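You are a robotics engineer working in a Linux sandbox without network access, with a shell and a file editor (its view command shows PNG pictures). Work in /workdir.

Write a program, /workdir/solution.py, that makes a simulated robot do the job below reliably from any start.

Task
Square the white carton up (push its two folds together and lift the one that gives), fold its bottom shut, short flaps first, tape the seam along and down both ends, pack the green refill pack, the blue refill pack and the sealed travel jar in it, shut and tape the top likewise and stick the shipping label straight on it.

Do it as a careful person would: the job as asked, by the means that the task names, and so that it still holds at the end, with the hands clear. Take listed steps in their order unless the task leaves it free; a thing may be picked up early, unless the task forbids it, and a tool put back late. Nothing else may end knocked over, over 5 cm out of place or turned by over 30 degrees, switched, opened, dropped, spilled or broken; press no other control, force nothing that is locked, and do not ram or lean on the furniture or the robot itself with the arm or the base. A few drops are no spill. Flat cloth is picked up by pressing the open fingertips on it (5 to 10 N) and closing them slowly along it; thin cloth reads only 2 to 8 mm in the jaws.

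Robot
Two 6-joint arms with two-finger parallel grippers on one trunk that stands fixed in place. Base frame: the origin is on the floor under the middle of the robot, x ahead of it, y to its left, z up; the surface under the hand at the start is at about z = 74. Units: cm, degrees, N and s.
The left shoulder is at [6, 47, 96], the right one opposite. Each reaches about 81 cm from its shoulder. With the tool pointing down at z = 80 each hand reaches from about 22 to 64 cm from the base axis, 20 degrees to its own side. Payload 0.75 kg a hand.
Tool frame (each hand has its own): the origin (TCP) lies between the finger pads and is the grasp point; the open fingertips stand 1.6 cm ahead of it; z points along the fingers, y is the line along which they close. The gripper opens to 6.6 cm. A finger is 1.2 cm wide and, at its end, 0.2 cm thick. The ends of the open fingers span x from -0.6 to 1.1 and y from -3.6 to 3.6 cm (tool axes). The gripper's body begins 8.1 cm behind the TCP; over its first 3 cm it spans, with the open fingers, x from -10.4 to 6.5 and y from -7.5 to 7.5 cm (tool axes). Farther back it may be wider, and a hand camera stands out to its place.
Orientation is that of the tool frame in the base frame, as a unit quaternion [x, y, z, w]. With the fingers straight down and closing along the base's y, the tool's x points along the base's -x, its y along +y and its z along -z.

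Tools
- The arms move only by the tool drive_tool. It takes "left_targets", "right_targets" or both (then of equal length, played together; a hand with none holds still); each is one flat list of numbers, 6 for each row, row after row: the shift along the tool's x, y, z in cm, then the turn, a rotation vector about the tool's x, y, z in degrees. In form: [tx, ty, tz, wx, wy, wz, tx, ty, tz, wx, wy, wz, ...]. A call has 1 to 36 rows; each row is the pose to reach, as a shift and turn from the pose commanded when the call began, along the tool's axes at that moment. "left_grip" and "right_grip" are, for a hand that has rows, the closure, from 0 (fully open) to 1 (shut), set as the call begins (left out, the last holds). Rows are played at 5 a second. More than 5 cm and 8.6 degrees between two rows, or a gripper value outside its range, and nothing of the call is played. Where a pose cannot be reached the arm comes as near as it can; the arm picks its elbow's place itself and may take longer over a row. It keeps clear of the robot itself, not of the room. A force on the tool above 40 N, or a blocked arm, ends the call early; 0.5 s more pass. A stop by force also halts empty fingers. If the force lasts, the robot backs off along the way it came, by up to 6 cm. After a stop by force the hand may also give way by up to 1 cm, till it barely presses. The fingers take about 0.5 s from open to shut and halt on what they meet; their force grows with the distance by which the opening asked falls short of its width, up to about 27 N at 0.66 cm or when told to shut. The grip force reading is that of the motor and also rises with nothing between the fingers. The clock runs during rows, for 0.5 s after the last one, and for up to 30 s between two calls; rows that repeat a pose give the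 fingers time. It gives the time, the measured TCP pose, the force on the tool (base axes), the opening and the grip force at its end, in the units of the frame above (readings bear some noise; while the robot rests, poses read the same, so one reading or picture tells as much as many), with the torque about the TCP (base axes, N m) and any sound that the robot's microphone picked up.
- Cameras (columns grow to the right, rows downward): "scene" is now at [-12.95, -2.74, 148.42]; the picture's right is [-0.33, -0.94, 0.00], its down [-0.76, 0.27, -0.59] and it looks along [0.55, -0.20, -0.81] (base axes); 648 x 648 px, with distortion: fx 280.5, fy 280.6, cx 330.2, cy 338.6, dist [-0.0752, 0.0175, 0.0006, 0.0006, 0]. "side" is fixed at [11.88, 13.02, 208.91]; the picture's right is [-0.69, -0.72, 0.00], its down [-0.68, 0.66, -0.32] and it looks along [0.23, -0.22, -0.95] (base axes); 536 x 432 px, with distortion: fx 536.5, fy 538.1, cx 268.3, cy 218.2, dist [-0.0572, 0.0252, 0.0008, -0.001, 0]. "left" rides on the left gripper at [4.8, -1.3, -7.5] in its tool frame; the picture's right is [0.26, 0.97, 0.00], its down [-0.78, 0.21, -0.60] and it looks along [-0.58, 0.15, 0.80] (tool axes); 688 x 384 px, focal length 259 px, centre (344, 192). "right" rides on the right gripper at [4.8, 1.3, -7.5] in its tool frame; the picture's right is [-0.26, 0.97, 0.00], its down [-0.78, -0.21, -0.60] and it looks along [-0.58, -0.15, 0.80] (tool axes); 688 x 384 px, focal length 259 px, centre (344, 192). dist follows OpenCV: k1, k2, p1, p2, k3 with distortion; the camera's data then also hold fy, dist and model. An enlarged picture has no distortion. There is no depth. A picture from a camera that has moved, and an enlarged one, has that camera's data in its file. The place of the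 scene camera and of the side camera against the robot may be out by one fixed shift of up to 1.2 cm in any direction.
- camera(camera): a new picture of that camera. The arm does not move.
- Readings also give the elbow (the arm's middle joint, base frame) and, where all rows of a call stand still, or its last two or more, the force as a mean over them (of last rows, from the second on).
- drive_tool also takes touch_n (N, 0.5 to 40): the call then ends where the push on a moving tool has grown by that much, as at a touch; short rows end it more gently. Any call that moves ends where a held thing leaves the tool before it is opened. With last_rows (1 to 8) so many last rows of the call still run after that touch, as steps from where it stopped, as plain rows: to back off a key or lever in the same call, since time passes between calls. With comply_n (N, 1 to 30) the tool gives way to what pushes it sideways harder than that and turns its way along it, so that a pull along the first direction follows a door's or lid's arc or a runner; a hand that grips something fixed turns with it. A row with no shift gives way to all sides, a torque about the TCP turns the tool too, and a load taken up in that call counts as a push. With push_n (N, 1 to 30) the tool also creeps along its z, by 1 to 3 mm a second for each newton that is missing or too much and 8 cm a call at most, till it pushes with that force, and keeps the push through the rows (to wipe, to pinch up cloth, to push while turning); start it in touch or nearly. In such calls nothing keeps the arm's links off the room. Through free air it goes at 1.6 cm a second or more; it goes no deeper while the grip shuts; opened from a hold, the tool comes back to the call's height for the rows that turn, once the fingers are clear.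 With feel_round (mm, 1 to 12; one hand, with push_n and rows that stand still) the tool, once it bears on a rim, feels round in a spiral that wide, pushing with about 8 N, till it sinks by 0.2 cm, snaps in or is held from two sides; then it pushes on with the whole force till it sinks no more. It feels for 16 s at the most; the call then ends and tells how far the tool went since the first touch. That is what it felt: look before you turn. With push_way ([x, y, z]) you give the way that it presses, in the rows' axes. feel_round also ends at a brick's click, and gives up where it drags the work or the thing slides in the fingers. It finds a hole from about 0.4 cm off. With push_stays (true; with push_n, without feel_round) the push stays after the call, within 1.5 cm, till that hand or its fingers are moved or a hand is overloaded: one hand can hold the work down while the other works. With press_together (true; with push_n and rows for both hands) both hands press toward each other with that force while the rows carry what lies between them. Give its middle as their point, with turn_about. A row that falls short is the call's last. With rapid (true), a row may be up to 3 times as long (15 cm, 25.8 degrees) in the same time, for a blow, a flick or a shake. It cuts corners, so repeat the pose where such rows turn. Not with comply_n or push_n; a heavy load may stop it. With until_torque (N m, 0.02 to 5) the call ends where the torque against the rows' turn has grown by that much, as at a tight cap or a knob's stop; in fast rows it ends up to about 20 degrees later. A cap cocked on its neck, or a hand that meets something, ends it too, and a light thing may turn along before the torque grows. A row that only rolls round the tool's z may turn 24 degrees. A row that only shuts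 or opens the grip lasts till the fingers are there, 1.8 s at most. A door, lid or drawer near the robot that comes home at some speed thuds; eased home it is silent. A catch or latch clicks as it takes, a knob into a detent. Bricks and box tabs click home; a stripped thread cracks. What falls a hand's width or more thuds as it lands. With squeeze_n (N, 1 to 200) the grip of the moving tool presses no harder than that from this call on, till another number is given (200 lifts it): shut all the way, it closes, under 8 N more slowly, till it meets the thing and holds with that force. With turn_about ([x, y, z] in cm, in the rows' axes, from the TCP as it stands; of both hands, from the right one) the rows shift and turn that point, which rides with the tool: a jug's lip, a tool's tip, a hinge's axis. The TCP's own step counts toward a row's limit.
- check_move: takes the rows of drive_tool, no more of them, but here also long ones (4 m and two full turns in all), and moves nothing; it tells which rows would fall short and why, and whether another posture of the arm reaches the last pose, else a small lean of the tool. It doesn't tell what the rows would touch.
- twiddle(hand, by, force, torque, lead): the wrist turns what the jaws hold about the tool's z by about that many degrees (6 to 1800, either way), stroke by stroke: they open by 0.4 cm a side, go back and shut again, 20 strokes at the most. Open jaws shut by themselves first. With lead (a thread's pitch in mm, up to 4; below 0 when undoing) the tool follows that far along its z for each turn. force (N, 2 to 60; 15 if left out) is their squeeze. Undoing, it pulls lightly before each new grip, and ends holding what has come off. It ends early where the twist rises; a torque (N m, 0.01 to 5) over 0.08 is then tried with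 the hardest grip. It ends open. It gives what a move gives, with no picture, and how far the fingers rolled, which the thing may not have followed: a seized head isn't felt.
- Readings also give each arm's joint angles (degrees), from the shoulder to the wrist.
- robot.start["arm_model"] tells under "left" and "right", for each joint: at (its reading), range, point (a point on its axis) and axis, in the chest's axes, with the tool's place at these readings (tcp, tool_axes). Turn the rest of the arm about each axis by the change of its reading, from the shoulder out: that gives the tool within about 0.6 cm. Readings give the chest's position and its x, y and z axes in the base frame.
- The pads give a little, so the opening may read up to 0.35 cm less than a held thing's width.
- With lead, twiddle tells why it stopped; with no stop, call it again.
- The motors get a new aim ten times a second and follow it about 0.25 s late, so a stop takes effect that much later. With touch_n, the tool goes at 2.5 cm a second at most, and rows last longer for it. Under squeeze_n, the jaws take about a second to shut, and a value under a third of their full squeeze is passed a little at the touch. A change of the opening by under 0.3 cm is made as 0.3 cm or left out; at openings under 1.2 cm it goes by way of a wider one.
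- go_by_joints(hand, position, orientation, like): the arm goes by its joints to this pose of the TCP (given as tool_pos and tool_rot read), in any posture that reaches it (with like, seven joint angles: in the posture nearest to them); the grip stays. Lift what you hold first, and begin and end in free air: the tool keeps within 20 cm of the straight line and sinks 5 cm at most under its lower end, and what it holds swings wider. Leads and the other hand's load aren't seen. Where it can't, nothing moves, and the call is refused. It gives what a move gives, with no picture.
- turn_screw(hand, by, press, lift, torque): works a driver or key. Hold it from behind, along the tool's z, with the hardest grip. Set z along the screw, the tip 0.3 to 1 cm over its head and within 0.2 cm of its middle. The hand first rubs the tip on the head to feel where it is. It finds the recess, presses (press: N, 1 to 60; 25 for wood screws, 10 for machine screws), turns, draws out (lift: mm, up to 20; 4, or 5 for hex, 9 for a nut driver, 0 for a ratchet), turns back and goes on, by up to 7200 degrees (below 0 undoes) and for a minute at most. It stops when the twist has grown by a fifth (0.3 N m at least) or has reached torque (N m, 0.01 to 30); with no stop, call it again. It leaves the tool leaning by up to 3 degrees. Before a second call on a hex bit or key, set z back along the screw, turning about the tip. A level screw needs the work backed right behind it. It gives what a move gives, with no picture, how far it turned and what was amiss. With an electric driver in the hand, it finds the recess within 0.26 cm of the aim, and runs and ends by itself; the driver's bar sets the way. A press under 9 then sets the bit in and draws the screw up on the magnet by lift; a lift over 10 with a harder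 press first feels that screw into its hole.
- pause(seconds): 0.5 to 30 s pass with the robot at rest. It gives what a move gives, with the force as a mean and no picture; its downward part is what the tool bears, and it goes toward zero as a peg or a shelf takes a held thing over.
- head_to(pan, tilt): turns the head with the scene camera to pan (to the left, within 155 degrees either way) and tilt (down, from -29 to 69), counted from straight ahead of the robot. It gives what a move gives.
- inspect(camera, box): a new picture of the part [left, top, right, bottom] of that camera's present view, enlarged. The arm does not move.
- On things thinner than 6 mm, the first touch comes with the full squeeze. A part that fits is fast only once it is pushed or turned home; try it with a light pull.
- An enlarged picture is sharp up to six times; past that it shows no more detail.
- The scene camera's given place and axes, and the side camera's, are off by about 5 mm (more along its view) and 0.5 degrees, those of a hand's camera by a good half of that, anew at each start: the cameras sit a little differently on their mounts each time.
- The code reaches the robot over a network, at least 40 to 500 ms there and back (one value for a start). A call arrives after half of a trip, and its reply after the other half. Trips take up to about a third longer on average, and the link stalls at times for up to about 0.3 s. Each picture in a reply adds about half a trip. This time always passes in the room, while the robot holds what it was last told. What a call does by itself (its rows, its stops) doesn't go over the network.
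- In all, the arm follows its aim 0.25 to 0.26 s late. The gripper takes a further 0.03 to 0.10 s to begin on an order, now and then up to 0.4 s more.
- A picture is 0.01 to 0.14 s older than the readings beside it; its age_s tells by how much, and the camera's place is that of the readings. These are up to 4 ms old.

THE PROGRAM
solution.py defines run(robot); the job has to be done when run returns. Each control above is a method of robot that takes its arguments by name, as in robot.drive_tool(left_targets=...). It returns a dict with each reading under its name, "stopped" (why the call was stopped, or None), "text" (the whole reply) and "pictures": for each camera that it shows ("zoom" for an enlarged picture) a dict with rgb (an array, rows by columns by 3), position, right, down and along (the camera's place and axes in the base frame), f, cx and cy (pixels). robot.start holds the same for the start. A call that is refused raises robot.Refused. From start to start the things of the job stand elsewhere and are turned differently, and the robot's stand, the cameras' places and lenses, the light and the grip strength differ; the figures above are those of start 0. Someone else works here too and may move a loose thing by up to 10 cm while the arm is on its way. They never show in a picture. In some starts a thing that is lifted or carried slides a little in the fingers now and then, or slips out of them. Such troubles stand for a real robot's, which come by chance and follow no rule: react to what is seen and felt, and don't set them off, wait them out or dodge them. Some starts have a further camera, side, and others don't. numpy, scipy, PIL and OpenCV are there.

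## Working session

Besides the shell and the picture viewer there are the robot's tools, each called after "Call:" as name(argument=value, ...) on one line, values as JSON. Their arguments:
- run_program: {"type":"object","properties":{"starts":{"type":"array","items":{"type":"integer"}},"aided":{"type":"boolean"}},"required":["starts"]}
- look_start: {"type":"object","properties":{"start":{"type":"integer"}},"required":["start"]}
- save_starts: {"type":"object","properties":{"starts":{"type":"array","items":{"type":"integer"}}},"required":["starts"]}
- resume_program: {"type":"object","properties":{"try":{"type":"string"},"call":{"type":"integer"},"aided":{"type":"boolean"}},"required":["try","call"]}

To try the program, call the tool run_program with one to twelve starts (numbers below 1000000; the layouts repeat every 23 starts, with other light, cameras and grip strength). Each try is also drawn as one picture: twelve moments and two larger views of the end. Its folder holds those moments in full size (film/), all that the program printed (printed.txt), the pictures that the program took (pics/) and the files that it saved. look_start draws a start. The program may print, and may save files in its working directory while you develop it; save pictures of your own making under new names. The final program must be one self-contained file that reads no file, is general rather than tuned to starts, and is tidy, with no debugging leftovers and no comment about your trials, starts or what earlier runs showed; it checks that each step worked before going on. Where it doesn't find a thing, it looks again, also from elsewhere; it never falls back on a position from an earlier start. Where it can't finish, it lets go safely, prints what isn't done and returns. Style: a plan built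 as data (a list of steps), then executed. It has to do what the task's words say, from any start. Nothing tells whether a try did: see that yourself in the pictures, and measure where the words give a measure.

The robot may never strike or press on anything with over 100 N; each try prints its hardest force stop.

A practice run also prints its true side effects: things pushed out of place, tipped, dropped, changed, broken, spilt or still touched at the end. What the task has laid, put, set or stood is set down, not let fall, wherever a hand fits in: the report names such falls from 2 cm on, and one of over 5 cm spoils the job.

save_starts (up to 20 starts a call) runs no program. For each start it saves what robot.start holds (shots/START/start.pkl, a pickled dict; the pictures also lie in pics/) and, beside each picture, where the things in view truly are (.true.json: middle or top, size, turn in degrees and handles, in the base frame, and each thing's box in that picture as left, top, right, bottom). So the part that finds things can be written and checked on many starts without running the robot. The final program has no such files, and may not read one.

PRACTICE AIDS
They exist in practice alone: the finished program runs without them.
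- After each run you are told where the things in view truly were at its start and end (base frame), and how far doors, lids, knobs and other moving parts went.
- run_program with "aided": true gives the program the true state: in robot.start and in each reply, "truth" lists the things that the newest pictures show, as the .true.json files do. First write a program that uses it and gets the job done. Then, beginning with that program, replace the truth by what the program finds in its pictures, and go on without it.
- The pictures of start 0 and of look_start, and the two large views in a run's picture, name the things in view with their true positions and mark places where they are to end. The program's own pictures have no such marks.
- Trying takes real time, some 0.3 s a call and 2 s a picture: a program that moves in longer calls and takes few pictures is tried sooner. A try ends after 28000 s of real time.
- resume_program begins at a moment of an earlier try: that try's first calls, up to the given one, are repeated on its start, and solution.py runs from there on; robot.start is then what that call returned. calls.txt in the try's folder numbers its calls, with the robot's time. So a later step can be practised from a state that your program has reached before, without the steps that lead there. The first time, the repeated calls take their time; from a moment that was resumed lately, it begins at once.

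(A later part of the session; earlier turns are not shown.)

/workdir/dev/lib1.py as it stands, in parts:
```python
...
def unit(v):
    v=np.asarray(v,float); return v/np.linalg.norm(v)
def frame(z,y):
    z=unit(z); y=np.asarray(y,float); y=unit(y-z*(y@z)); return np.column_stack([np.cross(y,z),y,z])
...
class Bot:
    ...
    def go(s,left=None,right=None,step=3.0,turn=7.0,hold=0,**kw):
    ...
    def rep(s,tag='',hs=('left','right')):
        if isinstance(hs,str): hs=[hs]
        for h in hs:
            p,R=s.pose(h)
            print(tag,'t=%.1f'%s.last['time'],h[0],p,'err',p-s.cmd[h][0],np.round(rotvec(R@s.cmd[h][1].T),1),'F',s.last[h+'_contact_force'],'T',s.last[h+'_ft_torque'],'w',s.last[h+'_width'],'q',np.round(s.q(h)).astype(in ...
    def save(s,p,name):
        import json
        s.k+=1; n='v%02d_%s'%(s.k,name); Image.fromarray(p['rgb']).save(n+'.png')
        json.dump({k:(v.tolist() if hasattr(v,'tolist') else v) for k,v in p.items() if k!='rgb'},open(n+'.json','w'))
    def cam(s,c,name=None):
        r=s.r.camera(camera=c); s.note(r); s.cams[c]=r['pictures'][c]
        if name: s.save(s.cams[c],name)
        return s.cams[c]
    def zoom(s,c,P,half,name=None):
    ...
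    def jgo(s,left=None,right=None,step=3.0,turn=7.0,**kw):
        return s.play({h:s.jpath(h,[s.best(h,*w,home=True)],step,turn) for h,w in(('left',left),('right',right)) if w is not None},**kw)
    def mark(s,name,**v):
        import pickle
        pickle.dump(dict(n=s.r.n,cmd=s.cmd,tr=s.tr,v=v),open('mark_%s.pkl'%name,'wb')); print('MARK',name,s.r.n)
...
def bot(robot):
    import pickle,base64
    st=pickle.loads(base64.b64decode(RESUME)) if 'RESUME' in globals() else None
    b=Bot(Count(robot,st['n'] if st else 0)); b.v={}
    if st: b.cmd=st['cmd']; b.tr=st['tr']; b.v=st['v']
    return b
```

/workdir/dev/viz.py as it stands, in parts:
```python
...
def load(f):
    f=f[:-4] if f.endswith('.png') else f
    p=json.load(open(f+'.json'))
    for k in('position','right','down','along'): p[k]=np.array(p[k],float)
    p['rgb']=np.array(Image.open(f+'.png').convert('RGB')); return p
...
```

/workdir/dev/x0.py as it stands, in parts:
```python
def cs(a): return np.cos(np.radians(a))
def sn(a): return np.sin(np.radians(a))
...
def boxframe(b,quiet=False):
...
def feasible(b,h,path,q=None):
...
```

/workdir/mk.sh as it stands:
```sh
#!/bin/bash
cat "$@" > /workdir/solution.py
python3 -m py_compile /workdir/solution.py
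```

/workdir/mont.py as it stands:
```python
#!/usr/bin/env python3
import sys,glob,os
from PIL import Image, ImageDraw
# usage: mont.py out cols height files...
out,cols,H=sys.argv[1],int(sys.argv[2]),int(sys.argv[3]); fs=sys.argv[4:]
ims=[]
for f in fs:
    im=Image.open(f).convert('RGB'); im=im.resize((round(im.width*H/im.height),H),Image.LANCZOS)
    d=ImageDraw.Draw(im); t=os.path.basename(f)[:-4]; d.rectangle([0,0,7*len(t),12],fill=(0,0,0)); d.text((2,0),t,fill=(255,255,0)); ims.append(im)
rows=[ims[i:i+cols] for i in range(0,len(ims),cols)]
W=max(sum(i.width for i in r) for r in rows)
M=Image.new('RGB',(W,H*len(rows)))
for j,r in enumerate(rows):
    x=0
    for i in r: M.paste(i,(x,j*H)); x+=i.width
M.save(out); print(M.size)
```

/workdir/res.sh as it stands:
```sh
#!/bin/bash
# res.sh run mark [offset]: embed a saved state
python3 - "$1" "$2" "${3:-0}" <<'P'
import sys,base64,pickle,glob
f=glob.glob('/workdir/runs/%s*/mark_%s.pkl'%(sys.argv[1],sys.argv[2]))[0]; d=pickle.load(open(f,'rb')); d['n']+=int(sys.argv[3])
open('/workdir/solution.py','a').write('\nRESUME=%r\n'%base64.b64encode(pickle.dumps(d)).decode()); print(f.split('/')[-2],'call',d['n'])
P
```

```bash
cd /workdir; cat dev/gun0.py dev/x0.py dev/e22.py dev/e23.py
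```

```text
def gunpose(b):
    b.cam('side'); t=b.tr['blue tape gun']; H=np.array(t['handles'][0]); C=np.array(t['centre']); print('    gun',H,C-H,t['yaw'],t['tilt']); return H,C
def pickgun(b):
    H,C=gunpose(b)
    a=rot(Z,b.tr['blue tape gun']['yaw'])@X; bb=np.cross(Z,a)
    def tool(p): return frame(rot(bb,p)@a,bb)
    R=tool(90); P=H
    b.go(right=(P+Z*10,R),rg=0.2)
    b.go(right=(P,R),step=1.5)
    b.grip('right',1)
    N=H+a*24-Z*2.9
    def at(th): return N+rot(bb,th)@(P-N)
    b.go(right=[(at(t)+Z*1.5-a*t/70*(H[0]-24),tool(90-t/70*25)) for t in range(10,71,10)],step=1.5)
    b.by(right=[0,0,4],step=1)
    b.go(right=(V(34,-50,104),DOWN),step=1.5,turn=4); gunpose(b)
O=V(0,-3.8,23.15)
def gun(roller,lean,yaw=0,side=0):
    R=rot(Z,yaw)@rot(Y,side)@rot(X,lean)@DOWN; return np.array(roller)-R@O,R
def press(b,h,d,F,step=0.4,n=14):
    d=unit(d)
    for i in range(n):
        b.by(**{h:d*step})
        if -np.array(b.last[h+'_contact_force'])@d>F: break
    b.rep('press',h)

def seek(b,h,d,step=0.5,n=16,back=0.0,verbose=False):
    d=unit(d); b.by(**{h:d*1.2},step=0.6); S=[b.pose(h)[0]@d]
    for i in range(n):
        b.by(**{h:d*step}); S.append(b.pose(h)[0]@d)
        if len(S)>2 and S[-1]-S[-3]<step*0.9: break
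    print('seek',h,np.diff(S)); b.rep('seek',h)
    return b.pose(h)[0]
def cs(a): return np.cos(np.radians(a))
def sn(a): return np.sin(np.radians(a))
def things(b,name):
    return [t for t in b.r.camera(camera='side')['truth'] if t['name']==name]
def flatframe(b):
    b.cam('side'); b.cam('scene')
    t=b.tr.get('white carton')
    if t: u=rot(Z,t['yaw'])@X; C=np.array(t['centre'])
    else:
        t=b.tr['left wall']; u=unit((np.array(t['pivot'])-np.array(t['centre']))*[1,1,0]); C=np.array(t['centre'])+u*3.5
    C[2]=74; return C,u,np.cross(Z,u)
def clear(b):
    T=things(b,'refill pack')+things(b,'sealed travel jar')
    spots=[V(46,30,0),V(54,30,0),V(36,34,0)]
    T=sorted(T[:2],key=lambda t:-t['centre'][0])[::-1]+T[2:]
    for t,s in zip(T[::-1],spots[::-1]):
        c=np.array(t['centre']); jar='jar' in t['name']
        a=rot(Z,t['yaw'])@X if not jar else -Y
        if a[1]>0: a=-a
        R=frame(-Z,np.cross(Z,a)); P=c+Z*(3 if jar else 0.8)
        b.go(left=(P*[1,1,0]+Z*92,R),lg=0); b.go(left=(P,R),step=2,hold=1); b.grip('left',1)
        R2=frame(-Z,X); s=s+Z*(P[2]+0.3)
        b.go(left=[(P*[1,1,0]+Z*93,R),(s*[1,1,0]+Z*93,R2),(s,R2)]); b.grip('left',0); b.go(left=(s*[1,1,0]+Z*93,R2))
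def sync(b,h):
    p,R=b.pose(h)
    b.last=b.r.go_by_joints(hand=h,position=[float(x) for x in p],orientation=[float(x) for x in Rot.from_matrix(R).as_quat()],like=b.last[h+'_joint angles']); b.cmd[h]=(p,R)
def touch(b,h,d,dist,F=5,step=0.3):
    d=unit(d); p0,R=b.cmd[h]
    b.go(**{h:(p0+d*dist,R)},step=step,touch_n=F)
    if b.last['stopped']: b.cmd[h]=(p0+d*((b.pose(h)[0]-p0)@d),R)
    return bool(b.last['stopped'])
def drag(b,C1,yaw1):
    C,u,v=flatframe(b); u1=rot(Z,yaw1)@X
    def P(C,u,z): return (C+u*9+Z*(z+1.6),frame(-Z,-u))
    b.go(right=P(C,u,10),rg=0); b.go(right=P(C,u,3),step=2); touch(b,'right',-Z,4); z=b.pose('right')[0][2]-1.6-74
    b.go(right=P(C,u,z-1.5),step=0.5); b.rep('press','right')
    b.go(right=P(C1,u1,z-1.5),step=1,turn=3); b.rep('dragged','right'); b.go(right=P(C1,u1,10))
    print('drag',z,C1,yaw1,flatframe(b)[0],b.tr['white carton']['yaw'])
def tip(h,p,tilt,mode,u,off=0):
    v=np.cross(Z,u); s=1 if h=='left' else -1
    z=-Z*cs(tilt)+s*u*sn(tilt)
    R=frame(z,v*s) if mode=='v' else frame(z,np.cross(z,-v))
    return np.array(p)-1.6*z+off*R[:,1],R
def boxframe(b,quiet=False):
    b.cam('side'); t0=b.last['time']; T={}
    for c in('side','scene'):
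        for t in b.r.camera(camera=c)['truth']: T[t['name'].replace('white carton ','')]=t
    g=lambda n:np.array(T[n]['centre']) if n in T else None
    F,B,L,R=g('white carton'),g('back wall'),g('left wall'),g('right wall')
    w=[T[n] for n in('left wall','back wall','right wall') if n in T]
    ang={''.join(x[0] for x in n.split()):round(t['now']) for n,t in sorted(T.items()) if 'now' in t}
    fl=[n for n in T if n.endswith('flap')]
    ax=None
    for n in fl:
        if n.startswith(('front','back')): ax=np.array(T[n]['axis'])*(1 if (n.startswith('front'))==('top' in n) else -1)
    v=-np.array(T['left wall']['axis']) if 'left wall' in T else -np.array(T['back wall']['axis'])
    M=(F+B)/2 if F is not None and B is not None else (L+R)/2 if L is not None and R is not None else (F+np.cross(ax,v)*7.5 if F is not None else B-np.cross(ax,v)*7.5)
    if not quiet: print('    box',M,'u',ax,'yaw %.0f'%np.degrees(np.arctan2(ax[1],ax[0])),'v',v,ang)
    b.T=T
    return M,unit(ax),unit(v)
def lat(h,p,u,tilt,roll):
    s=1 if h=='left' else -1
    z=s*u*cs(tilt)-Z*sn(tilt); up=unit(Z-z*(Z@z)); R=frame(z,np.cross(z,-up))
    return np.array(p)-1.6*z,rot(z*s,roll)@R
def feasible(b,h,path,q=None):
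    out=[]
    for q in ik(h,*path[0]):
        if q[4]<0: continue
        m=margin(q)
        for p,R in path[1:]:
            c=ik(h,p,R)
            if not c: return -99
            q=min(c,key=lambda k:np.abs(k-q).sum()); m=min(m,margin(q))
        out.append(m)
    return max(out) if out else -99
def hinge(b,name):
    M,u,v=boxframe(b,True); T=b.T
    opp={'left':'right','right':'left','front':'back','back':'front'}; s,e,_=name.split()
    t=T.get(name) or T[' '.join([opp[s],e,'flap'])]; H=np.array(t['pivot']); a=np.array(t['axis'])
    if name not in T: H[:2]=2*M[:2]-H[:2]
    n=unit(np.cross(Z,a)); n*=np.sign(n@(M-H))
    return H,n
def fold(b,name,lam=45,end=100,look=None,along=0,lean=10):
    H,n=hinge(b,name); H=H-n*0.17; r=5.3 if name.startswith(('left','right')) else 5.0
    a=np.cross(Z,n); a*=np.sign(a@(H-SH['right'])); H=H+a*along
    def pose(al,lam,s,gap=0,down=0.5):
        d=Z*cs(al)+n*sn(al); z=-(Z*cs(lam)+n*sn(lam)); y=n*cs(lam)-Z*sn(lam); z=z*cs(lean)-np.cross(y*s,z)*sn(lean)
        return H+d*r+y*gap/2-z*1.6-Z*down,frame(z,y*s)
    P1=lambda s:[pose(x,x,s) for x in np.linspace(0,lam,4)]
    P2=lambda s:[pose(x,l,s,3.2) for x,l in zip(np.linspace(lam+5,end,4),np.linspace(lam-3,20,4))]
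    s=max((1,-1),key=lambda s:min(15,feasible(b,'right',P1(s)+P2(s)))-pose(0,0,s)[1][:,0]@a); print(name,s,'%.0f'%feasible(b,'right',P1(s)+P2(s)))
    p,R=pose(0,0,s,down=0); b.jgo(right=(p+Z*4,R),rg=0.2); b.go(right=(p+Z*0.5,R),step=1.5); b.grip('right',1,squeeze_n=200)
    b.go(right=P1(s),step=0.8,turn=4); boxframe(b)
    b.go(right=P2(s),step=0.8,turn=4,rg=0.5); boxframe(b); b.rep('p2','right')
    p,R=b.cmd['right']; b.go(right=(p+Z*12-n*2,R),step=2)
def overfold(b,name):
    H,n=hinge(b,name); r=5.5
    def pose(al,s):
        return H+r*(Z*cs(al)+n*sn(al))+0.6*(Z*sn(al)-n*cs(al))+Z*1.6,frame(-Z,np.cross(Z,n)*s)
    P=lambda s:[pose(x,s) for x in(50,70,90,110,125,140,152,165)]
    s=max((1,-1),key=lambda s:feasible(b,'right',P(s))); print(name,s,'%.0f'%feasible(b,'right',P(s)))
    p,R=pose(50,s); b.jgo(right=(p+Z*7,R),rg=1); b.go(right=P(s),step=1); boxframe(b); b.rep('p3','right')
    b.go(right=[pose(100,s),(p+Z*7,R)],step=2); boxframe(b)
def run(robot):
    b=bot(robot); b.cam('scene')
    M,u,v=boxframe(b,True)
    def look(n): b.zoom('scene',M+Z*6,26,n); return boxframe(b)
    for name,var in(('right bottom flap','A'),('left bottom flap','B')):
        H,n=hinge(b,name); H=H-n*0.17; r=5.3
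        def pose(al,lam,s,gap=0,down=0,r=r,lean=10):
            d=Z*cs(al)+n*sn(al); z=-(Z*cs(lam)+n*sn(lam)); y=n*cs(lam)-Z*sn(lam)
            a=np.cross(Z,n); a*=np.sign(a[0]); z=z*cs(lean)+a*sn(lean)
            return H+d*r+y*gap/2-z*1.6-Z*down,frame(z,y*s)
        if var=='A':
            P1=lambda s:[pose(a,a,s,down=0.5) for a in(0,15,30,45)]
            P2=lambda s:[pose(a,l,s,3.2,down=0.5) for a,l in((50,42),(60,35),(75,25),(90,15),(100,10))]
        else:
            P1=lambda s:[pose(a,a/2,s,down=1) for a in(0,15,30,45)]
            P2=lambda s:[pose(a,l,s,g,down=0.8) for a,l,g in((60,20,1.3),(75,15,1.8),(90,10,1.5),(100,10,1))]
        s=max((1,-1),key=lambda s:feasible(b,'right',P1(s)+P2(s))); print(name,H,n,s,feasible(b,'right',P1(s)+P2(s)))
        p,R=pose(0,0,s); b.jgo(right=(p+Z*4,R),rg=0.2); b.go(right=(p+Z*0.5,R),step=1.5); b.grip('right',1,squeeze_n=200 if var=='A' else 7); b.rep('g','right')
        b.go(right=P1(s),step=0.8,turn=4); look(var+'1'); b.rep('p1','right')
        b.go(right=P2(s)[:3],step=0.8,turn=4,**({'rg':0.5} if var=='A' else {})); look(var+'2')
        b.go(right=P2(s)[3:],step=0.8,turn=4); look(var+'3'); b.rep('p3','right')
        b.by(right=Z*12,step=2); look(var+'free'); b.mark(var)
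def run(robot):
    b=bot(robot); b.cam('scene')
    M,u,v=boxframe(b,True)
    def look(n): b.zoom('scene',M+Z*6,26,n)
    overfold(b,'right bottom flap'); look('r')
    fold(b,'left bottom flap'); overfold(b,'left bottom flap'); look('l'); b.mark('short')
    fold(b,'back bottom flap',40,90); look('b'); boxframe(b)
    fold(b,'front bottom flap',45,90); look('f'); boxframe(b); b.mark('long')
```

View /workdir/start0/pics/000_scene.png

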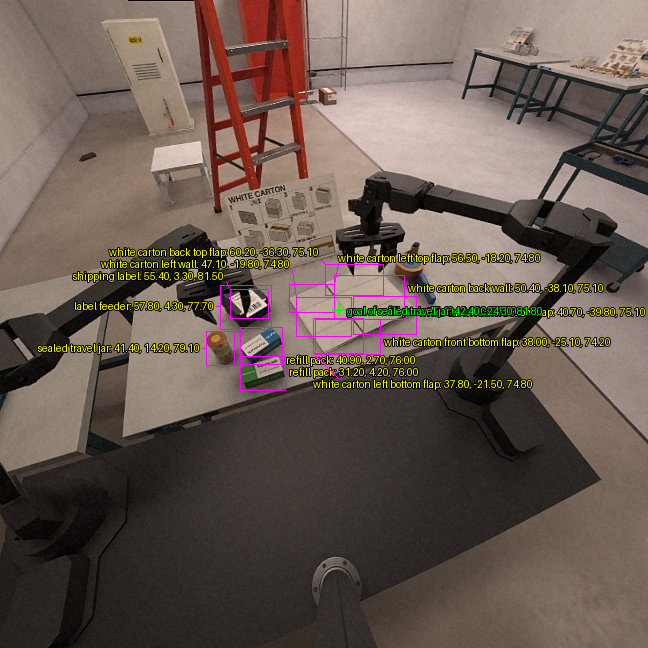

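```bash
cd /workdir; cat shots/16/pics/*scene*.true.json | python3 -c "
import json,sys
d=json.load(sys.stdin)
for k,v in d.items():
    if isinstance(v,list):
        for t in v: print(t)
    else: print(k,v)
"; ls runs/041_start16 runs/041_start16/*; cat runs/041_start16/printed.txt | cut -c1-260
```

```text
time_s 0.0
{'name': 'white carton', 'centre': [40.5, -11.3, 74.2], 'size': [22.0, 12.1, 0.4], 'yaw': -81.0, 'tilt': 0, 'foot_top_z': [74.0, 74.3]}
{'name': 'refill pack', 'centre': [32.1, 13.5, 76.0], 'size': [11.5, 5.2, 4.0], 'yaw': -77.0, 'tilt': 0, 'foot_top_z': [74.0, 78.0], 'box': [283, 379, 323, 404]}
{'name': 'white carton inside', 'top': [35.1, -12.2, 81.8], 'size': [20.8, 13.8], 'yaw': -81.0}
{'name': 'refill pack', 'centre': [44.0, 13.0, 76.0], 'size': [11.5, 5.2, 4.0], 'yaw': -51.0, 'tilt': 0, 'foot_top_z': [74.0, 78.0], 'box': [291, 345, 328, 378]}
{'name': 'sealed travel jar', 'centre': [36.9, 30.3, 79.1], 'size': [5.6, 5.6, 10.2], 'yaw': 163.0, 'tilt': 0, 'foot_top_z': [74.0, 84.2], 'box': [240, 351, 263, 384]}
{'name': 'shipping label', 'centre': [58.4, 15.1, 81.5], 'size': [7.6, 11.4, 0.0], 'yaw': -108.0, 'tilt': 0, 'foot_top_z': [81.4, 81.6], 'box': [293, 309, 315, 333]}
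{'name': 'white carton left bottom flap', 'centre': [30.6, -9.3, 74.8], 'handles': [[28.0, -12.1, 74.9]], 'moves': 'turns', 'axis': [0.15, -0.99, 0.03], 'pivot': [34.4, -8.7, 74.8], 'now': 0.0, 'shut_open': [90.0, 0.0], 'box': [352, 391, 404, 418]}
{'name': 'white carton front bottom flap', 'centre': [30.7, -12.8, 74.2], 'handles': [[27.2, -9.8, 74.2]], 'moves': 'turns', 'axis': [-0.15, 0.99, 0.0], 'pivot': [34.5, -12.2, 74.2], 'now': 0.0, 'shut_open': [90.0, 0.0], 'box': [352, 394, 427, 420]}
{'name': 'white carton left wall', 'centre': [40.0, -7.8, 74.8], 'moves': 'turns', 'axis': [-0.99, -0.15, 0.0], 'pivot': [41.1, -15.3, 74.9], 'now': 2.0, 'shut_open': [90.0, 0.0], 'box': [348, 362, 399, 395]}
{'name': 'white carton back bottom flap', 'centre': [33.0, -27.6, 75.1], 'handles': [[30.6, -31.6, 75.1]], 'moves': 'turns', 'axis': [0.15, -0.99, 0.0], 'pivot': [36.8, -27.1, 75.1], 'now': 0.0, 'shut_open': [90.0, 0.0], 'box': [400, 388, 476, 415]}
{'name': 'white carton back wall', 'centre': [42.8, -26.1, 75.1], 'moves': 'turns', 'axis': [-0.99, -0.15, 0.0], 'pivot': [44.5, -37.0, 74.9], 'now': 178.0, 'shut_open': [90.0, 0.0], 'box': [391, 358, 468, 393]}
{'name': 'white carton left top flap', 'centre': [49.3, -6.4, 74.8], 'handles': [[52.3, -5.9, 74.8]], 'moves': 'turns', 'axis': [-0.15, 0.99, -0.03], 'pivot': [45.6, -7.0, 74.8], 'now': 0.0, 'shut_open': [90.0, 0.0], 'box': [347, 346, 391, 365]}
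{'name': 'white carton front top flap', 'centre': [50.3, -9.8, 74.2], 'handles': [[53.2, -9.3, 74.2]], 'moves': 'turns', 'axis': [0.15, -0.99, 0.0], 'pivot': [46.5, -10.4, 74.2], 'now': 0.0, 'shut_open': [90.0, 0.0]}
{'name': 'white carton back top flap', 'centre': [52.6, -24.6, 75.1], 'handles': [[55.5, -24.1, 75.1]], 'moves': 'turns', 'axis': [-0.15, 0.99, 0.0], 'pivot': [48.8, -25.2, 75.1], 'now': 0.0, 'shut_open': [90.0, 0.0], 'box': [389, 342, 453, 361]}
runs/041_start16/calls.txt
runs/041_start16/film.png
runs/041_start16/mark_long.pkl
runs/041_start16/mark_short.pkl
runs/041_start16/printed.txt
runs/041_start16/solution.py
runs/041_start16/v01_r.json
runs/041_start16/v01_r.png
runs/041_start16/v02_l.json
runs/041_start16/v02_l.png
runs/041_start16/v03_b.json
runs/041_start16/v03_b.png
runs/041_start16/v04_f.json
runs/041_start16/v04_f.png

runs/041_start16:
calls.txt
film
film.png
mark_long.pkl
mark_short.pkl
pics
printed.txt
solution.py
v01_r.json
v01_r.png
v02_l.json
v02_l.png
v03_b.json
v03_b.png
v04_f.json
v04_f.png

runs/041_start16/film:
00_233s.png
01_234s.png
02_235s.png
03_247s.png
04_258s.png
05_265s.png
06_273s.png
07_276s.png
08_288s.png
09_292s.png
10_305s.png
11_308s.png

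runs/041_start16/pics:
255_scene.json
255_scene.png
256_scene.json
256_scene.png
257_side.json
257_side.png
258_side.json
258_side.png
259_scene.json
259_scene.png
260_side.json
260_side.png
261_side.json
261_side.png
262_scene.json
262_scene.png
265_side.json
265_side.png
266_side.json
266_side.png
267_scene.json
267_scene.png
269_side.json
269_side.png
270_side.json
270_side.png
271_scene.json
271_scene.png
272_zoom.json
272_zoom.png
273_side.json
273_side.png
274_side.json
274_side.png
275_scene.json
275_scene.png
280_side.json
280_side.png
281_side.json
281_side.png
282_scene.json
282_scene.png
284_side.json
284_side.png
285_side.json
285_side.png
286_scene.json
286_scene.png
288_side.json
288_side.png
289_side.json
289_side.png
290_scene.json
290_scene.png
293_side.json
293_side.png
294_side.json
294_side.png
295_scene.json
295_scene.png
297_side.json
297_side.png
298_side.json
298_side.png
299_scene.json
299_scene.png
300_zoom.json
300_zoom.png
301_side.json
301_side.png
302_side.json
302_side.png
303_scene.json
303_scene.png
308_side.json
308_side.png
309_side.json
309_side.png
310_scene.json
310_scene.png
312_side.json
312_side.png
313_side.json
313_side.png
314_scene.json
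314_scene.png
316_zoom.json
316_zoom.png
317_side.json
317_side.png
318_side.json
318_side.png
319_scene.json
319_scene.png
320_side.json
320_side.png
321_side.json
321_side.png
322_scene.json
322_scene.png
327_side.json
327_side.png
328_side.json
328_side.png
329_scene.json
329_scene.png
331_side.json
331_side.png
332_side.json
332_side.png
333_scene.json
333_scene.png
335_zoom.json
335_zoom.png
336_side.json
336_side.png
337_side.json
337_side.png
338_scene.json
338_scene.png
right bottom flap 1 47
    box [ 35.35 -19.55  87.6 ] u [ 0.14 -0.99  0.  ] yaw -82 v [-0. -0. -1.] {'bbf': -1, 'btf': 1, 'bw': 93, 'fbf': -1, 'ftf': 0, 'lbf': 0, 'ltf': 0, 'lw': 87, 'rbf': 95, 'rw': 87}
p3 t=243.2 r [ 35.64 -21.39  89.12] err [-0.24  0.11 -0.62] [-0.8  0.6 -0.1] F [5.7, 5.8, 0.4] T [-0.23, 0.18, 0.01] w 0.0 q [ 41  14 104   0  62 -52]
    box [ 35.45 -19.2   87.6 ] u [ 0.14 -0.99  0.  ] yaw -82 v [-0. -0. -1.] {'bbf': -2, 'btf': 1, 'bw': 93, 'fbf': -1, 'ftf': 0, 'lbf': -2, 'lw': 87, 'rbf': 72, 'rtf': 0, 'rw': 87}
left bottom flap -1 47
    box [ 35.3  -18.45  88.1 ] u [ 0.18 -0.98  0.05] yaw -80 v [ 0.01 -0.05 -1.  ] {'bbf': -2, 'btf': -1, 'bw': 93, 'fbf': -1, 'ftf': 4, 'lbf': 51, 'ltf': 0, 'lw': 87, 'rbf': 72, 'rw': 87}
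    box [ 34.8 -19.7  87.8] u [ 0.08 -1.    0.02] yaw -85 v [-0.   -0.02 -1.  ] {'bbf': -2, 'btf': 6, 'bw': 87, 'fbf': -8, 'ftf': -4, 'lbf': 81, 'ltf': 0, 'lw': 93, 'rbf': 72, 'rw': 93}
p2 t=261.5 r [ 34.36 -14.16  95.32] err [0.1  1.03 2.51] [ 3.9 -1.7 -1.1] F [-6.7, -6.8, 28.1] T [0.86, 0.95, 0.37] w 3.92 q [ 45   3 111  14  42  34]
left bottom flap -1 44
TEXT ['stopped in row 17 (right hand): the force on the tool passed its limit at 50 N (the readings are from after the stop); the commanded pose is now the measured one']
    box [ 35.2  -19.85  87.6 ] u [ 0.07 -1.    0.  ] yaw -86 v [-0. -0. -1.] {'bbf': -1, 'btf': 0, 'bw': 92, 'fbf': -1, 'ftf': -2, 'lbf': 94, 'ltf': 0, 'lw': 88, 'rbf': 72, 'rw': 88}
p3 t=272.1 r [ 34.77 -14.27  94.86] err [0. 0. 0.] [0. 0. 0.] F [-0.7, -0.2, 1.2] T [0.19, -0.21, 0.02] w 0.0 q [ 48  16  91   1  71 -48]
    box [ 34.8 -21.   87.6] u [ 0.07 -1.   -0.  ] yaw -86 v [-0. -0. -1.] {'bbf': -1, 'btf': 0, 'bw': 93, 'fbf': -1, 'ftf': 0, 'lbf': 51, 'ltf': 0, 'lw': 87, 'rbf': 72, 'rw': 87}
MARK short 260
back bottom flap 1 48
    box [ 32.7  -21.4   87.75] u [ 0.16 -0.99 -0.  ] yaw -81 v [ 0.04  0.01 -1.  ] {'bbf': 6, 'btf': -1, 'bw': 91, 'fbf': -1, 'lbf': 51, 'ltf': 0, 'lw': 89, 'rbf': 72, 'rtf': 0, 'rw': 89}
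    box [ 28.15 -21.25  87.55] u [ 0.2  -0.98  0.01] yaw -78 v [ 0.07 -0.   -1.  ] {'bbf': 2, 'btf': -1, 'bw': 92, 'fbf': -1, 'lbf': 51, 'ltf': 0, 'lw': 88, 'rbf': 72, 'rtf': 0, 'rw': 88}
p2 t=287.5 r [ 35.42 -21.73  94.22] err [-0.24 -0.17  0.09] [-0.2 -0.2 -0.1] F [-6.2, -6.1, -1.6] T [0.15, -0.22, 0.05] w 3.36 q [ 43  -3 120  -7  41 -48]
    box [ 28.9  -21.15  87.4 ] u [ 0.2  -0.98  0.01] yaw -78 v [ 0.04 -0.   -1.  ] {'bbf': 0, 'btf': -1, 'bw': 93, 'fbf': -1, 'lbf': 51, 'ltf': 0, 'lw': 87, 'rbf': 72, 'rtf': 0, 'rw': 87}
front bottom flap -1 22
TEXT ['stopped in row 13 (right hand): the force on the tool passed its limit at 40 N (the readings are from after the stop); the commanded pose is now the measured one']
    box [ 30.25 -19.75  87.45] u [ 0.18 -0.98  0.  ] yaw -80 v [ 0.02 -0.   -1.  ] {'bbf': 0, 'bw': 89, 'fbf': 6, 'ftf': -1, 'lbf': 51, 'ltf': 1, 'lw': 91, 'rbf': 72, 'rtf': -1, 'rw': 91}
    box [ 35.95 -20.55  87.6 ] u [ 0.08 -1.    0.  ] yaw -85 v [-0. -0. -1.] {'bbf': 0, 'bw': 91, 'fbf': 0, 'ftf': -6, 'lbf': 51, 'ltf': 1, 'lw': 89, 'rbf': 72, 'rtf': 0, 'rw': 89}
p2 t=304.1 r [ 27.95 -20.92  94.48] err [0.06 0.38 0.85] [ 1.  -0.3 -0.3] F [6.2, 4.1, 17.9] T [-0.6, 0.1, 0.09] w 3.25 q [ 39   8 106  19  80 -66]
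    box [ 34.65 -20.9   87.6 ] u [ 0.1 -1.   0. ] yaw -84 v [-0. -0. -1.] {'bbf': 0, 'bw': 93, 'fbf': -1, 'ftf': -4, 'lbf': 51, 'ltf': 1, 'lw': 87, 'rbf': 72, 'rtf': 0, 'rw': 87}
MARK long 298
```

```bash
cd /workdir; for d in runs/0*; do echo $d $(ls $d | grep '^v.*png' | sed 's/.png//' | tr '\n' ' '); done; ls tmp pics
```

```text
runs/003_start0
runs/004_start0
runs/005_start0 v01_at v02_up v03_up v04_at v05_up v06_up
runs/006_start0 v01_at v02_35 v03_up v04_up v05_up v06_up v07_lean v08_lean v09_lean v10_lean
runs/007_start0 v01_at v02_35 v03_up v04_up v05_up v06_up v07_lean v08_lean v09_lean v10_lean
runs/008_start0 v01_hang v02_above v03_touch v04_pull v05_pull v06_pull v07_lift v08_lift
runs/009_start0 v01_hang v02_above v03_touch v04_pull v05_pull v06_pull v07_lift v08_lift
runs/010_start12 v01_touch v02_pull v03_pull v04_pull v05_lift v06_lean v07_lean v08_lean v09_left
runs/011_start12 v01_touch v02_pull v03_pull v04_pull v05_lift v06_lean v07_lean v08_lean
runs/012_start8 v01_down v02_push v03_a12 v04_a40 v05_a60 v06_tilt v07_a90 v08_free v09_later
runs/013_start8 v01_down v02_push v03_a12 v04_a40 v05_a60 v06_tilt v07_a90 v08_free v09_later
runs/014_start8 v01_down v02_push v03_a12 v04_a40 v05_a60 v06_tilt v07_a90 v08_free v09_later
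runs/015_start12 v01_pull v02_pull v03_pull v04_pull v05_pull v06_pull
runs/016_start12 v01_push v02_a20 v03_a40 v04_a70 v05_a86 v06_leftoff v07_a105 v08_a125 v09_a135 v10_free v11_later
runs/017_start16 v01_push v02_a20 v03_a40 v04_a70 v05_a86 v06_leftoff v07_a105 v08_a125 v09_a135 v10_free v11_later
runs/018_start16 v01_end
runs/019_start8 v01_above v02_end
runs/020_start16 v01_Cl v02_Cr v03_C v04_Bl v05_Br v06_B v07_Al v08_Ar v09_A
runs/021_start16 v01_Dl v02_Dr v03_D v04_Al v05_Ar v06_A
runs/022_start8
runs/023_start8 v01_r v02_rc v03_lc v04_r v05_rc v06_lc
runs/024_start18 v01_end
runs/025_start16 v01_end
runs/026_start16 v01_El v02_Er v03_E v04_Fl v05_Fr v06_F v07_Gl v08_Gr v09_G
runs/027_start16 v01_in v02_a40 v03_a70 v04_a88 v05_leftoff v06_a105 v07_a125 v08_a135 v09_free v10_later
runs/028_start16 v01_a40 v02_a70 v03_a88 v04_a90 v05_leftoff v06_a105 v07_a125 v08_a135 v09_free v10_later
runs/029_start16 v01_lefton v02_rightoff v03_a120 v04_a130 v05_a140 v06_a147 v07_free v08_later
runs/030_start16 v01_rightoff v02_a120 v03_a130 v04_a140 v05_a147 v06_free v07_later
runs/031_start16 v01_over v02_free v03_pinch v04_t30 v05_t60 v06_t90 v07_stand
runs/032_start16 v01_grip v02_p20 v03_p45 v04_p70 v05_p90 v06_p110 v07_p100 v08_z13 v09_z11 v10_z10 v11_stand
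runs/033_start16 v01_grip v02_p20 v03_p45 v04_p70
runs/034_start16
runs/035_start16 v01_grip v02_p20 v03_p45 v04_p70 v05_p90 v06_p105 v07_z2 v08_z0 v09_z-1 v10_stand
runs/036_start16 v01_up v02_p v03_p v04_down v05_stand v06_f30 v07_f60 v08_f90 v09_f120 v10_f145
runs/037_start16 v01_f10 v02_f30 v03_f60 v04_f90 v05_f120 v06_f145 v07_free
runs/038_start16
runs/039_start16 v01_A1 v02_A2 v03_A3 v04_Afree v05_B1 v06_B2 v07_B3 v08_Bfree
runs/040_start16 v01_r v02_l
runs/041_start16 v01_r v02_l v03_b v04_f
pics:

tmp:
a.py
lay0.png
lay1.png
m.png
m2.png
o.py
sheet.py
sheet2.py
```

```bash
cd /workdir; ls runs/003_start0/pics runs/004_start0/pics | head -40; python3 mont.py tmp/m.png 3 450 runs/010_start12/v01_touch.png runs/010_start12/v03_pull.png runs/010_start12/v05_lift.png runs/010_start12/v06_lean.png runs/010_start12/v08_lean.png runs/010_start12/v09_left.png
```

```text
runs/003_start0/pics:
000_left.json
000_left.png
000_right.json
000_right.png
000_scene.json
000_scene.png
000_side.json
000_side.png
001_zoom.json
001_zoom.png
002_zoom.json
002_zoom.png
003_zoom.json
003_zoom.png
004_zoom.json
004_zoom.png
005_zoom.json
005_zoom.png
006_zoom.json
006_zoom.png
007_zoom.json
007_zoom.png

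runs/004_start0/pics:
000_left.json
000_left.png
000_right.json
000_right.png
000_scene.json
000_scene.png
000_side.json
000_side.png
002_scene.json
002_scene.png
003_zoom.json
003_zoom.png
004_side.json
004_side.png
005_zoom.json
(1706, 900)
```

View /workdir/tmp/m.png

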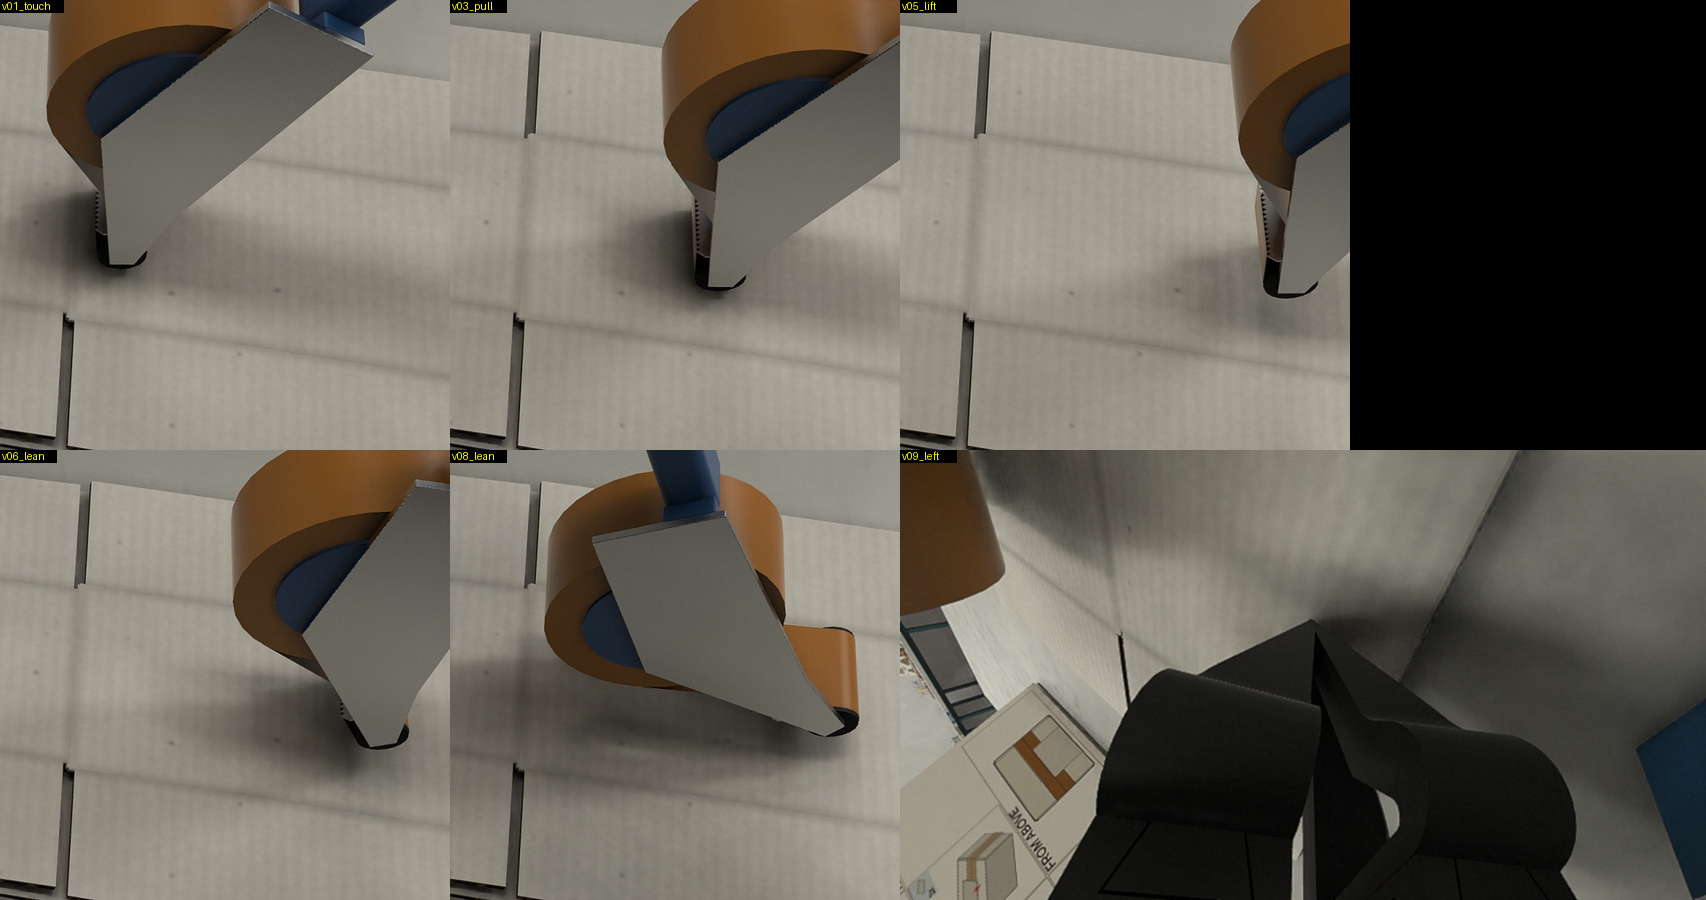

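```bash
cd /workdir; python3 mont.py tmp/m.png 4 300 runs/003_start0/pics/00[1-7]_zoom.png; ls runs/004_start0/pics; cat dev/e2.py | head -20
```

```text
(1200, 600)
000_left.json
000_left.png
000_right.json
000_right.png
000_scene.json
000_scene.png
000_side.json
000_side.png
002_scene.json
002_scene.png
003_zoom.json
003_zoom.png
004_side.json
004_side.png
005_zoom.json
005_zoom.png
006_zoom.json
006_zoom.png
007_zoom.json
007_zoom.png
009_right.json
009_right.png
010_right.json
010_right.png
011_zoom.json
011_zoom.png
014_right.json
014_right.png
015_right.json
015_right.png
016_zoom.json
016_zoom.png
018_right.json
018_right.png
019_right.json
019_right.png
020_zoom.json
020_zoom.png
023_right.json
023_right.png
024_right.json
024_right.png
025_zoom.json
025_zoom.png
027_right.json
027_right.png
028_right.json
028_right.png
029_zoom.json
029_zoom.png
def run(robot):
    b=Bot(robot)
    b.go(left=([30,35,110],DOWN),right=([42,-58,105],DOWN))
    a=rot(Z,-11)@X; bb=np.cross(Z,a); H=V(44.7,-58.3,76.9); G=np.column_stack([a,bb,Z])
    for beta in (0,35):
        R=frame(-Z*np.cos(np.radians(beta))+a*np.sin(np.radians(beta)),bb)
        P=H+a*3.0
        b.go(right=(P-R[:,2]*8,R),rg=0.2); b.rep('pre','right')
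        b.go(right=(P,R),step=1.5); b.rep('at','right'); b.cam('right','at')
        b.grip('right',1); b.rep('shut','right'); b.cam('side'); b.show('blue tape gun')
        b.by(right=[0,0,10],step=1); b.rep('up','right'); b.zoom('scene',H+[5,0,10],20,'up'); b.cam('side'); b.show('blue tape gun'); b.cam('right','up')
        r=robot.pause(seconds=5); print(r['right_contact_force'],r['right_ft_torque']);  b.cam('side'); b.show('blue tape gun')
        b.by(right=[0,0,-10],step=1); b.grip('right',0.2); b.cam('side'); b.show('blue tape gun')
        t=b.tr['blue tape gun']; H=np.array(t['handles'][0]); a=rot(Z,t['yaw'])@X; bb=np.cross(Z,a)
        b.by(right=-R[:,2]*8)
    b.go(right=([33,-50,80],DOWN),rg=1); b.rep('above','right')
    r=b.by(right=[0,0,-8],step=0.5,touch_n=4); print(r['text']); b.rep('touch','right')
    b.by(right=[0,0,0],hold=3); b.rep('still','right')
    b.by(right=[0,0,-0.5],hold=3); b.rep('-.5','right')
    b.by(right=[0,0,-0.5],hold=3); b.rep('-1','right')
```

View /workdir/tmp/m.png

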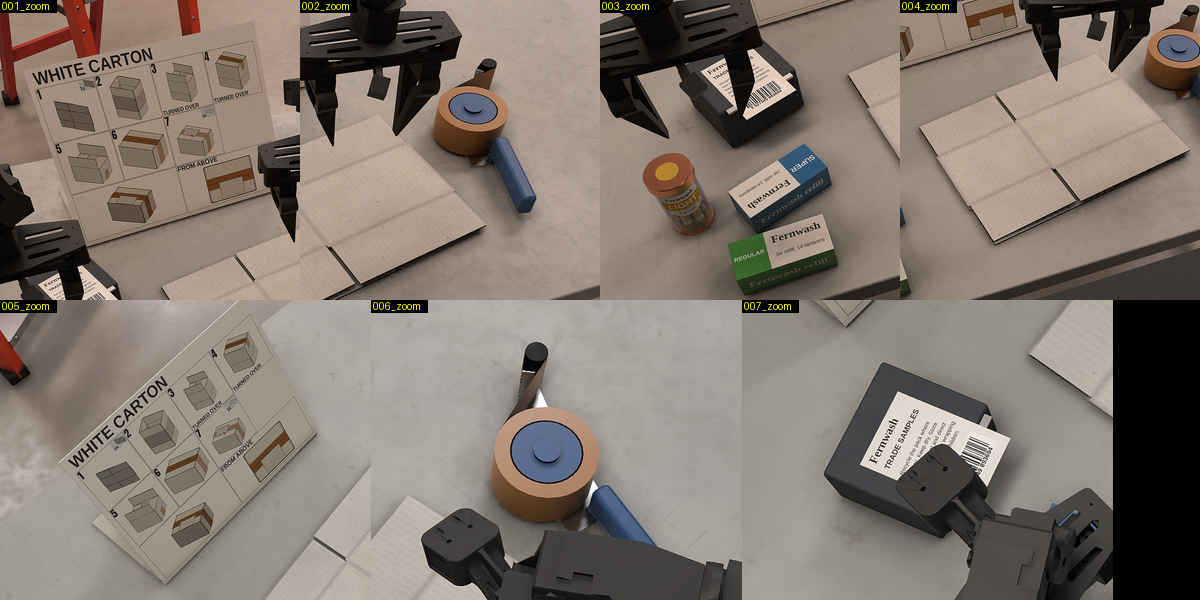

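```bash
cd /workdir; python3 -c "
from PIL import Image
a=Image.open('runs/003_start0/pics/001_zoom.png'); print(a.size)
w,h=a.size
a.crop((int(w*.08),int(h*.1),int(w*.98),int(h*.82))).resize((1300,1040),Image.LANCZOS).save('tmp/m.png')"
```

```text
(648, 648)
```

View /workdir/tmp/m.png

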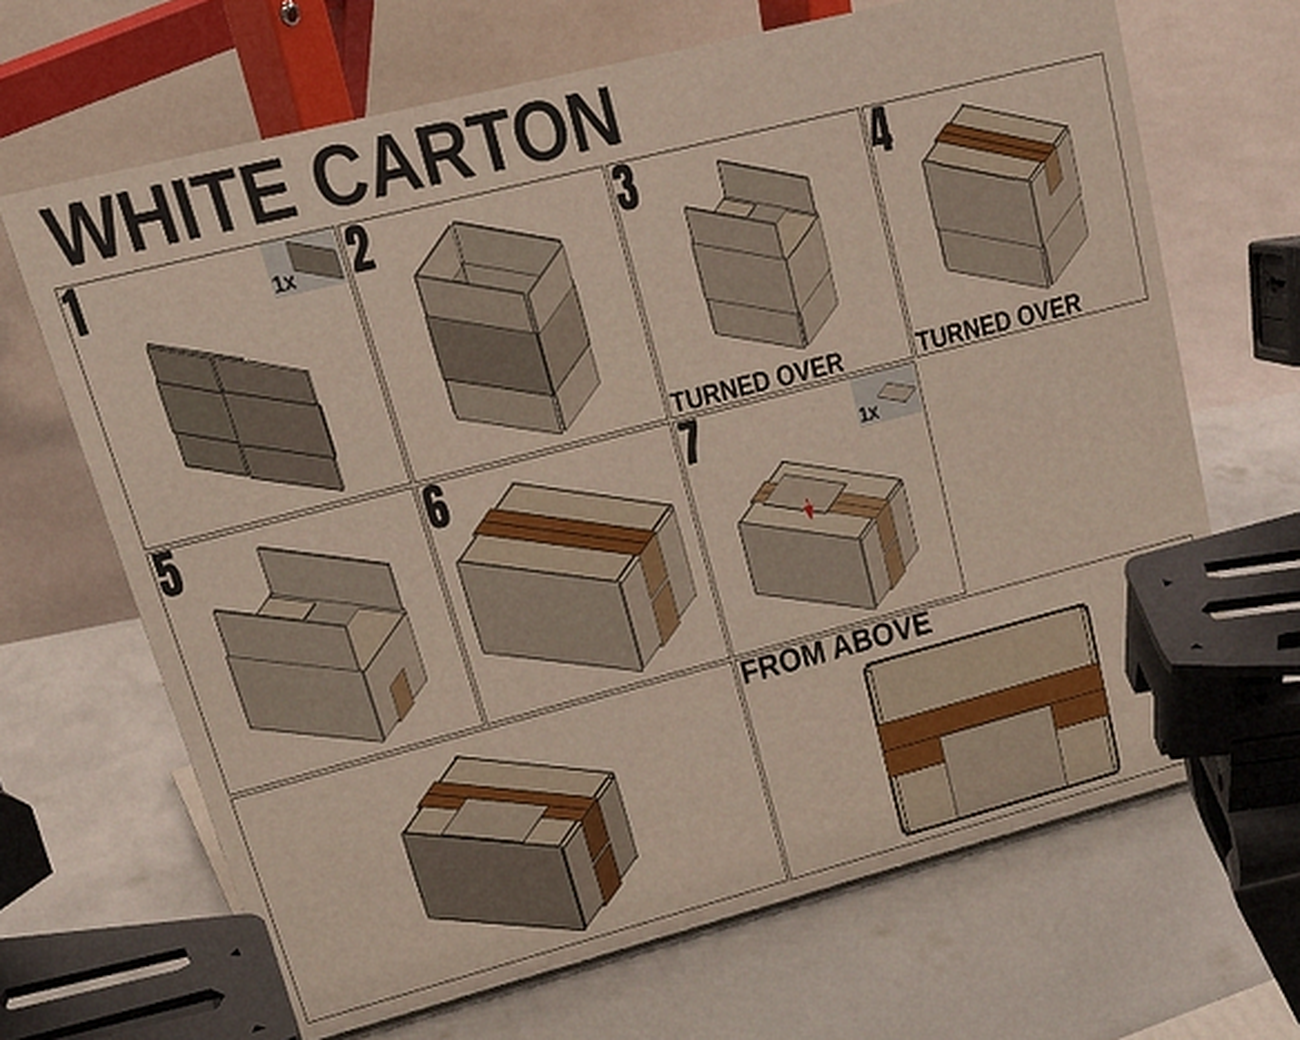

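```bash
cd /workdir; cat >> dev/x0.py <<'E'
def top(b,quiet=False):
    M,u,v=boxframe(b,quiet); u=unit(u*[1,1,0])
    if u[1]>0: u=-u
    return M+Z*6.05,u,np.cross(Z,u)
def tipat(p,z,y,off=0,gap=0):
    R=frame(z,y); return np.array(p)-1.6*R[:,2]+unit(y)*gap/2-0.25*R[:,0],R
E
cat > dev/e24.py <<'E'
def run(robot):
    b=bot(robot); b.cam('scene')
    O,u,w=top(b)
    def look(n): b.zoom('scene',O,20,n); return boxframe(b)
    B=lambda a,c,d:O+u*a+w*c+Z*d
    zl=u*sn(40)-Z*cs(40)
    L=lambda a,c,d:tipat(B(a,c,d),zl,w)
    def F(lam,g,c=6.8,d=-1.2,s=1):
        z=w*sn(lam)-Z*cs(lam); y=w*cs(lam)+Z*sn(lam)
        R=frame(z,y*s); return B(6.8,c,d)+y*g/2-1.6*z,R
    for s in(1,-1): print(s,F(0,0,s=s)[1][:,0]@u,feasible(b,'right',[F(l,2,s=s) for l in(0,25,50)]))
    print(feasible(b,'left',[L(-6.8,-2,d) for d in(7,-1)]), L(0,0,0)[1])
    s=1 if F(0,0)[1][:,0]@u<0 else -1
    b.jgo(left=L(-7.5,-2,10),right=F(0,4,5.3,10,s),lg=1,rg=0.4)
    b.go(left=L(-6.8,-2,-1),right=F(0,4,5.3,-1,s),step=1,hold=1); look('down'); b.rep('down')
    b.go(right=F(10,2,6.6,-1,s),step=0.5,rg=0.7,hold=1); look('l10')
    b.go(right=F(30,2,6.6,-1,s),step=0.8,turn=4,hold=1); look('l30'); b.rep('30')
    b.go(right=F(50,2,6.6,-1,s),step=0.8,turn=4,hold=1); look('l50'); b.rep('50'); b.mark('l50',O=O,u=u,s=s)
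E
./mk.sh dev/lib1.py dev/gun0.py dev/x0.py dev/e24.py; ./res.sh 041 short
```

```text
041_start16 call 260
```

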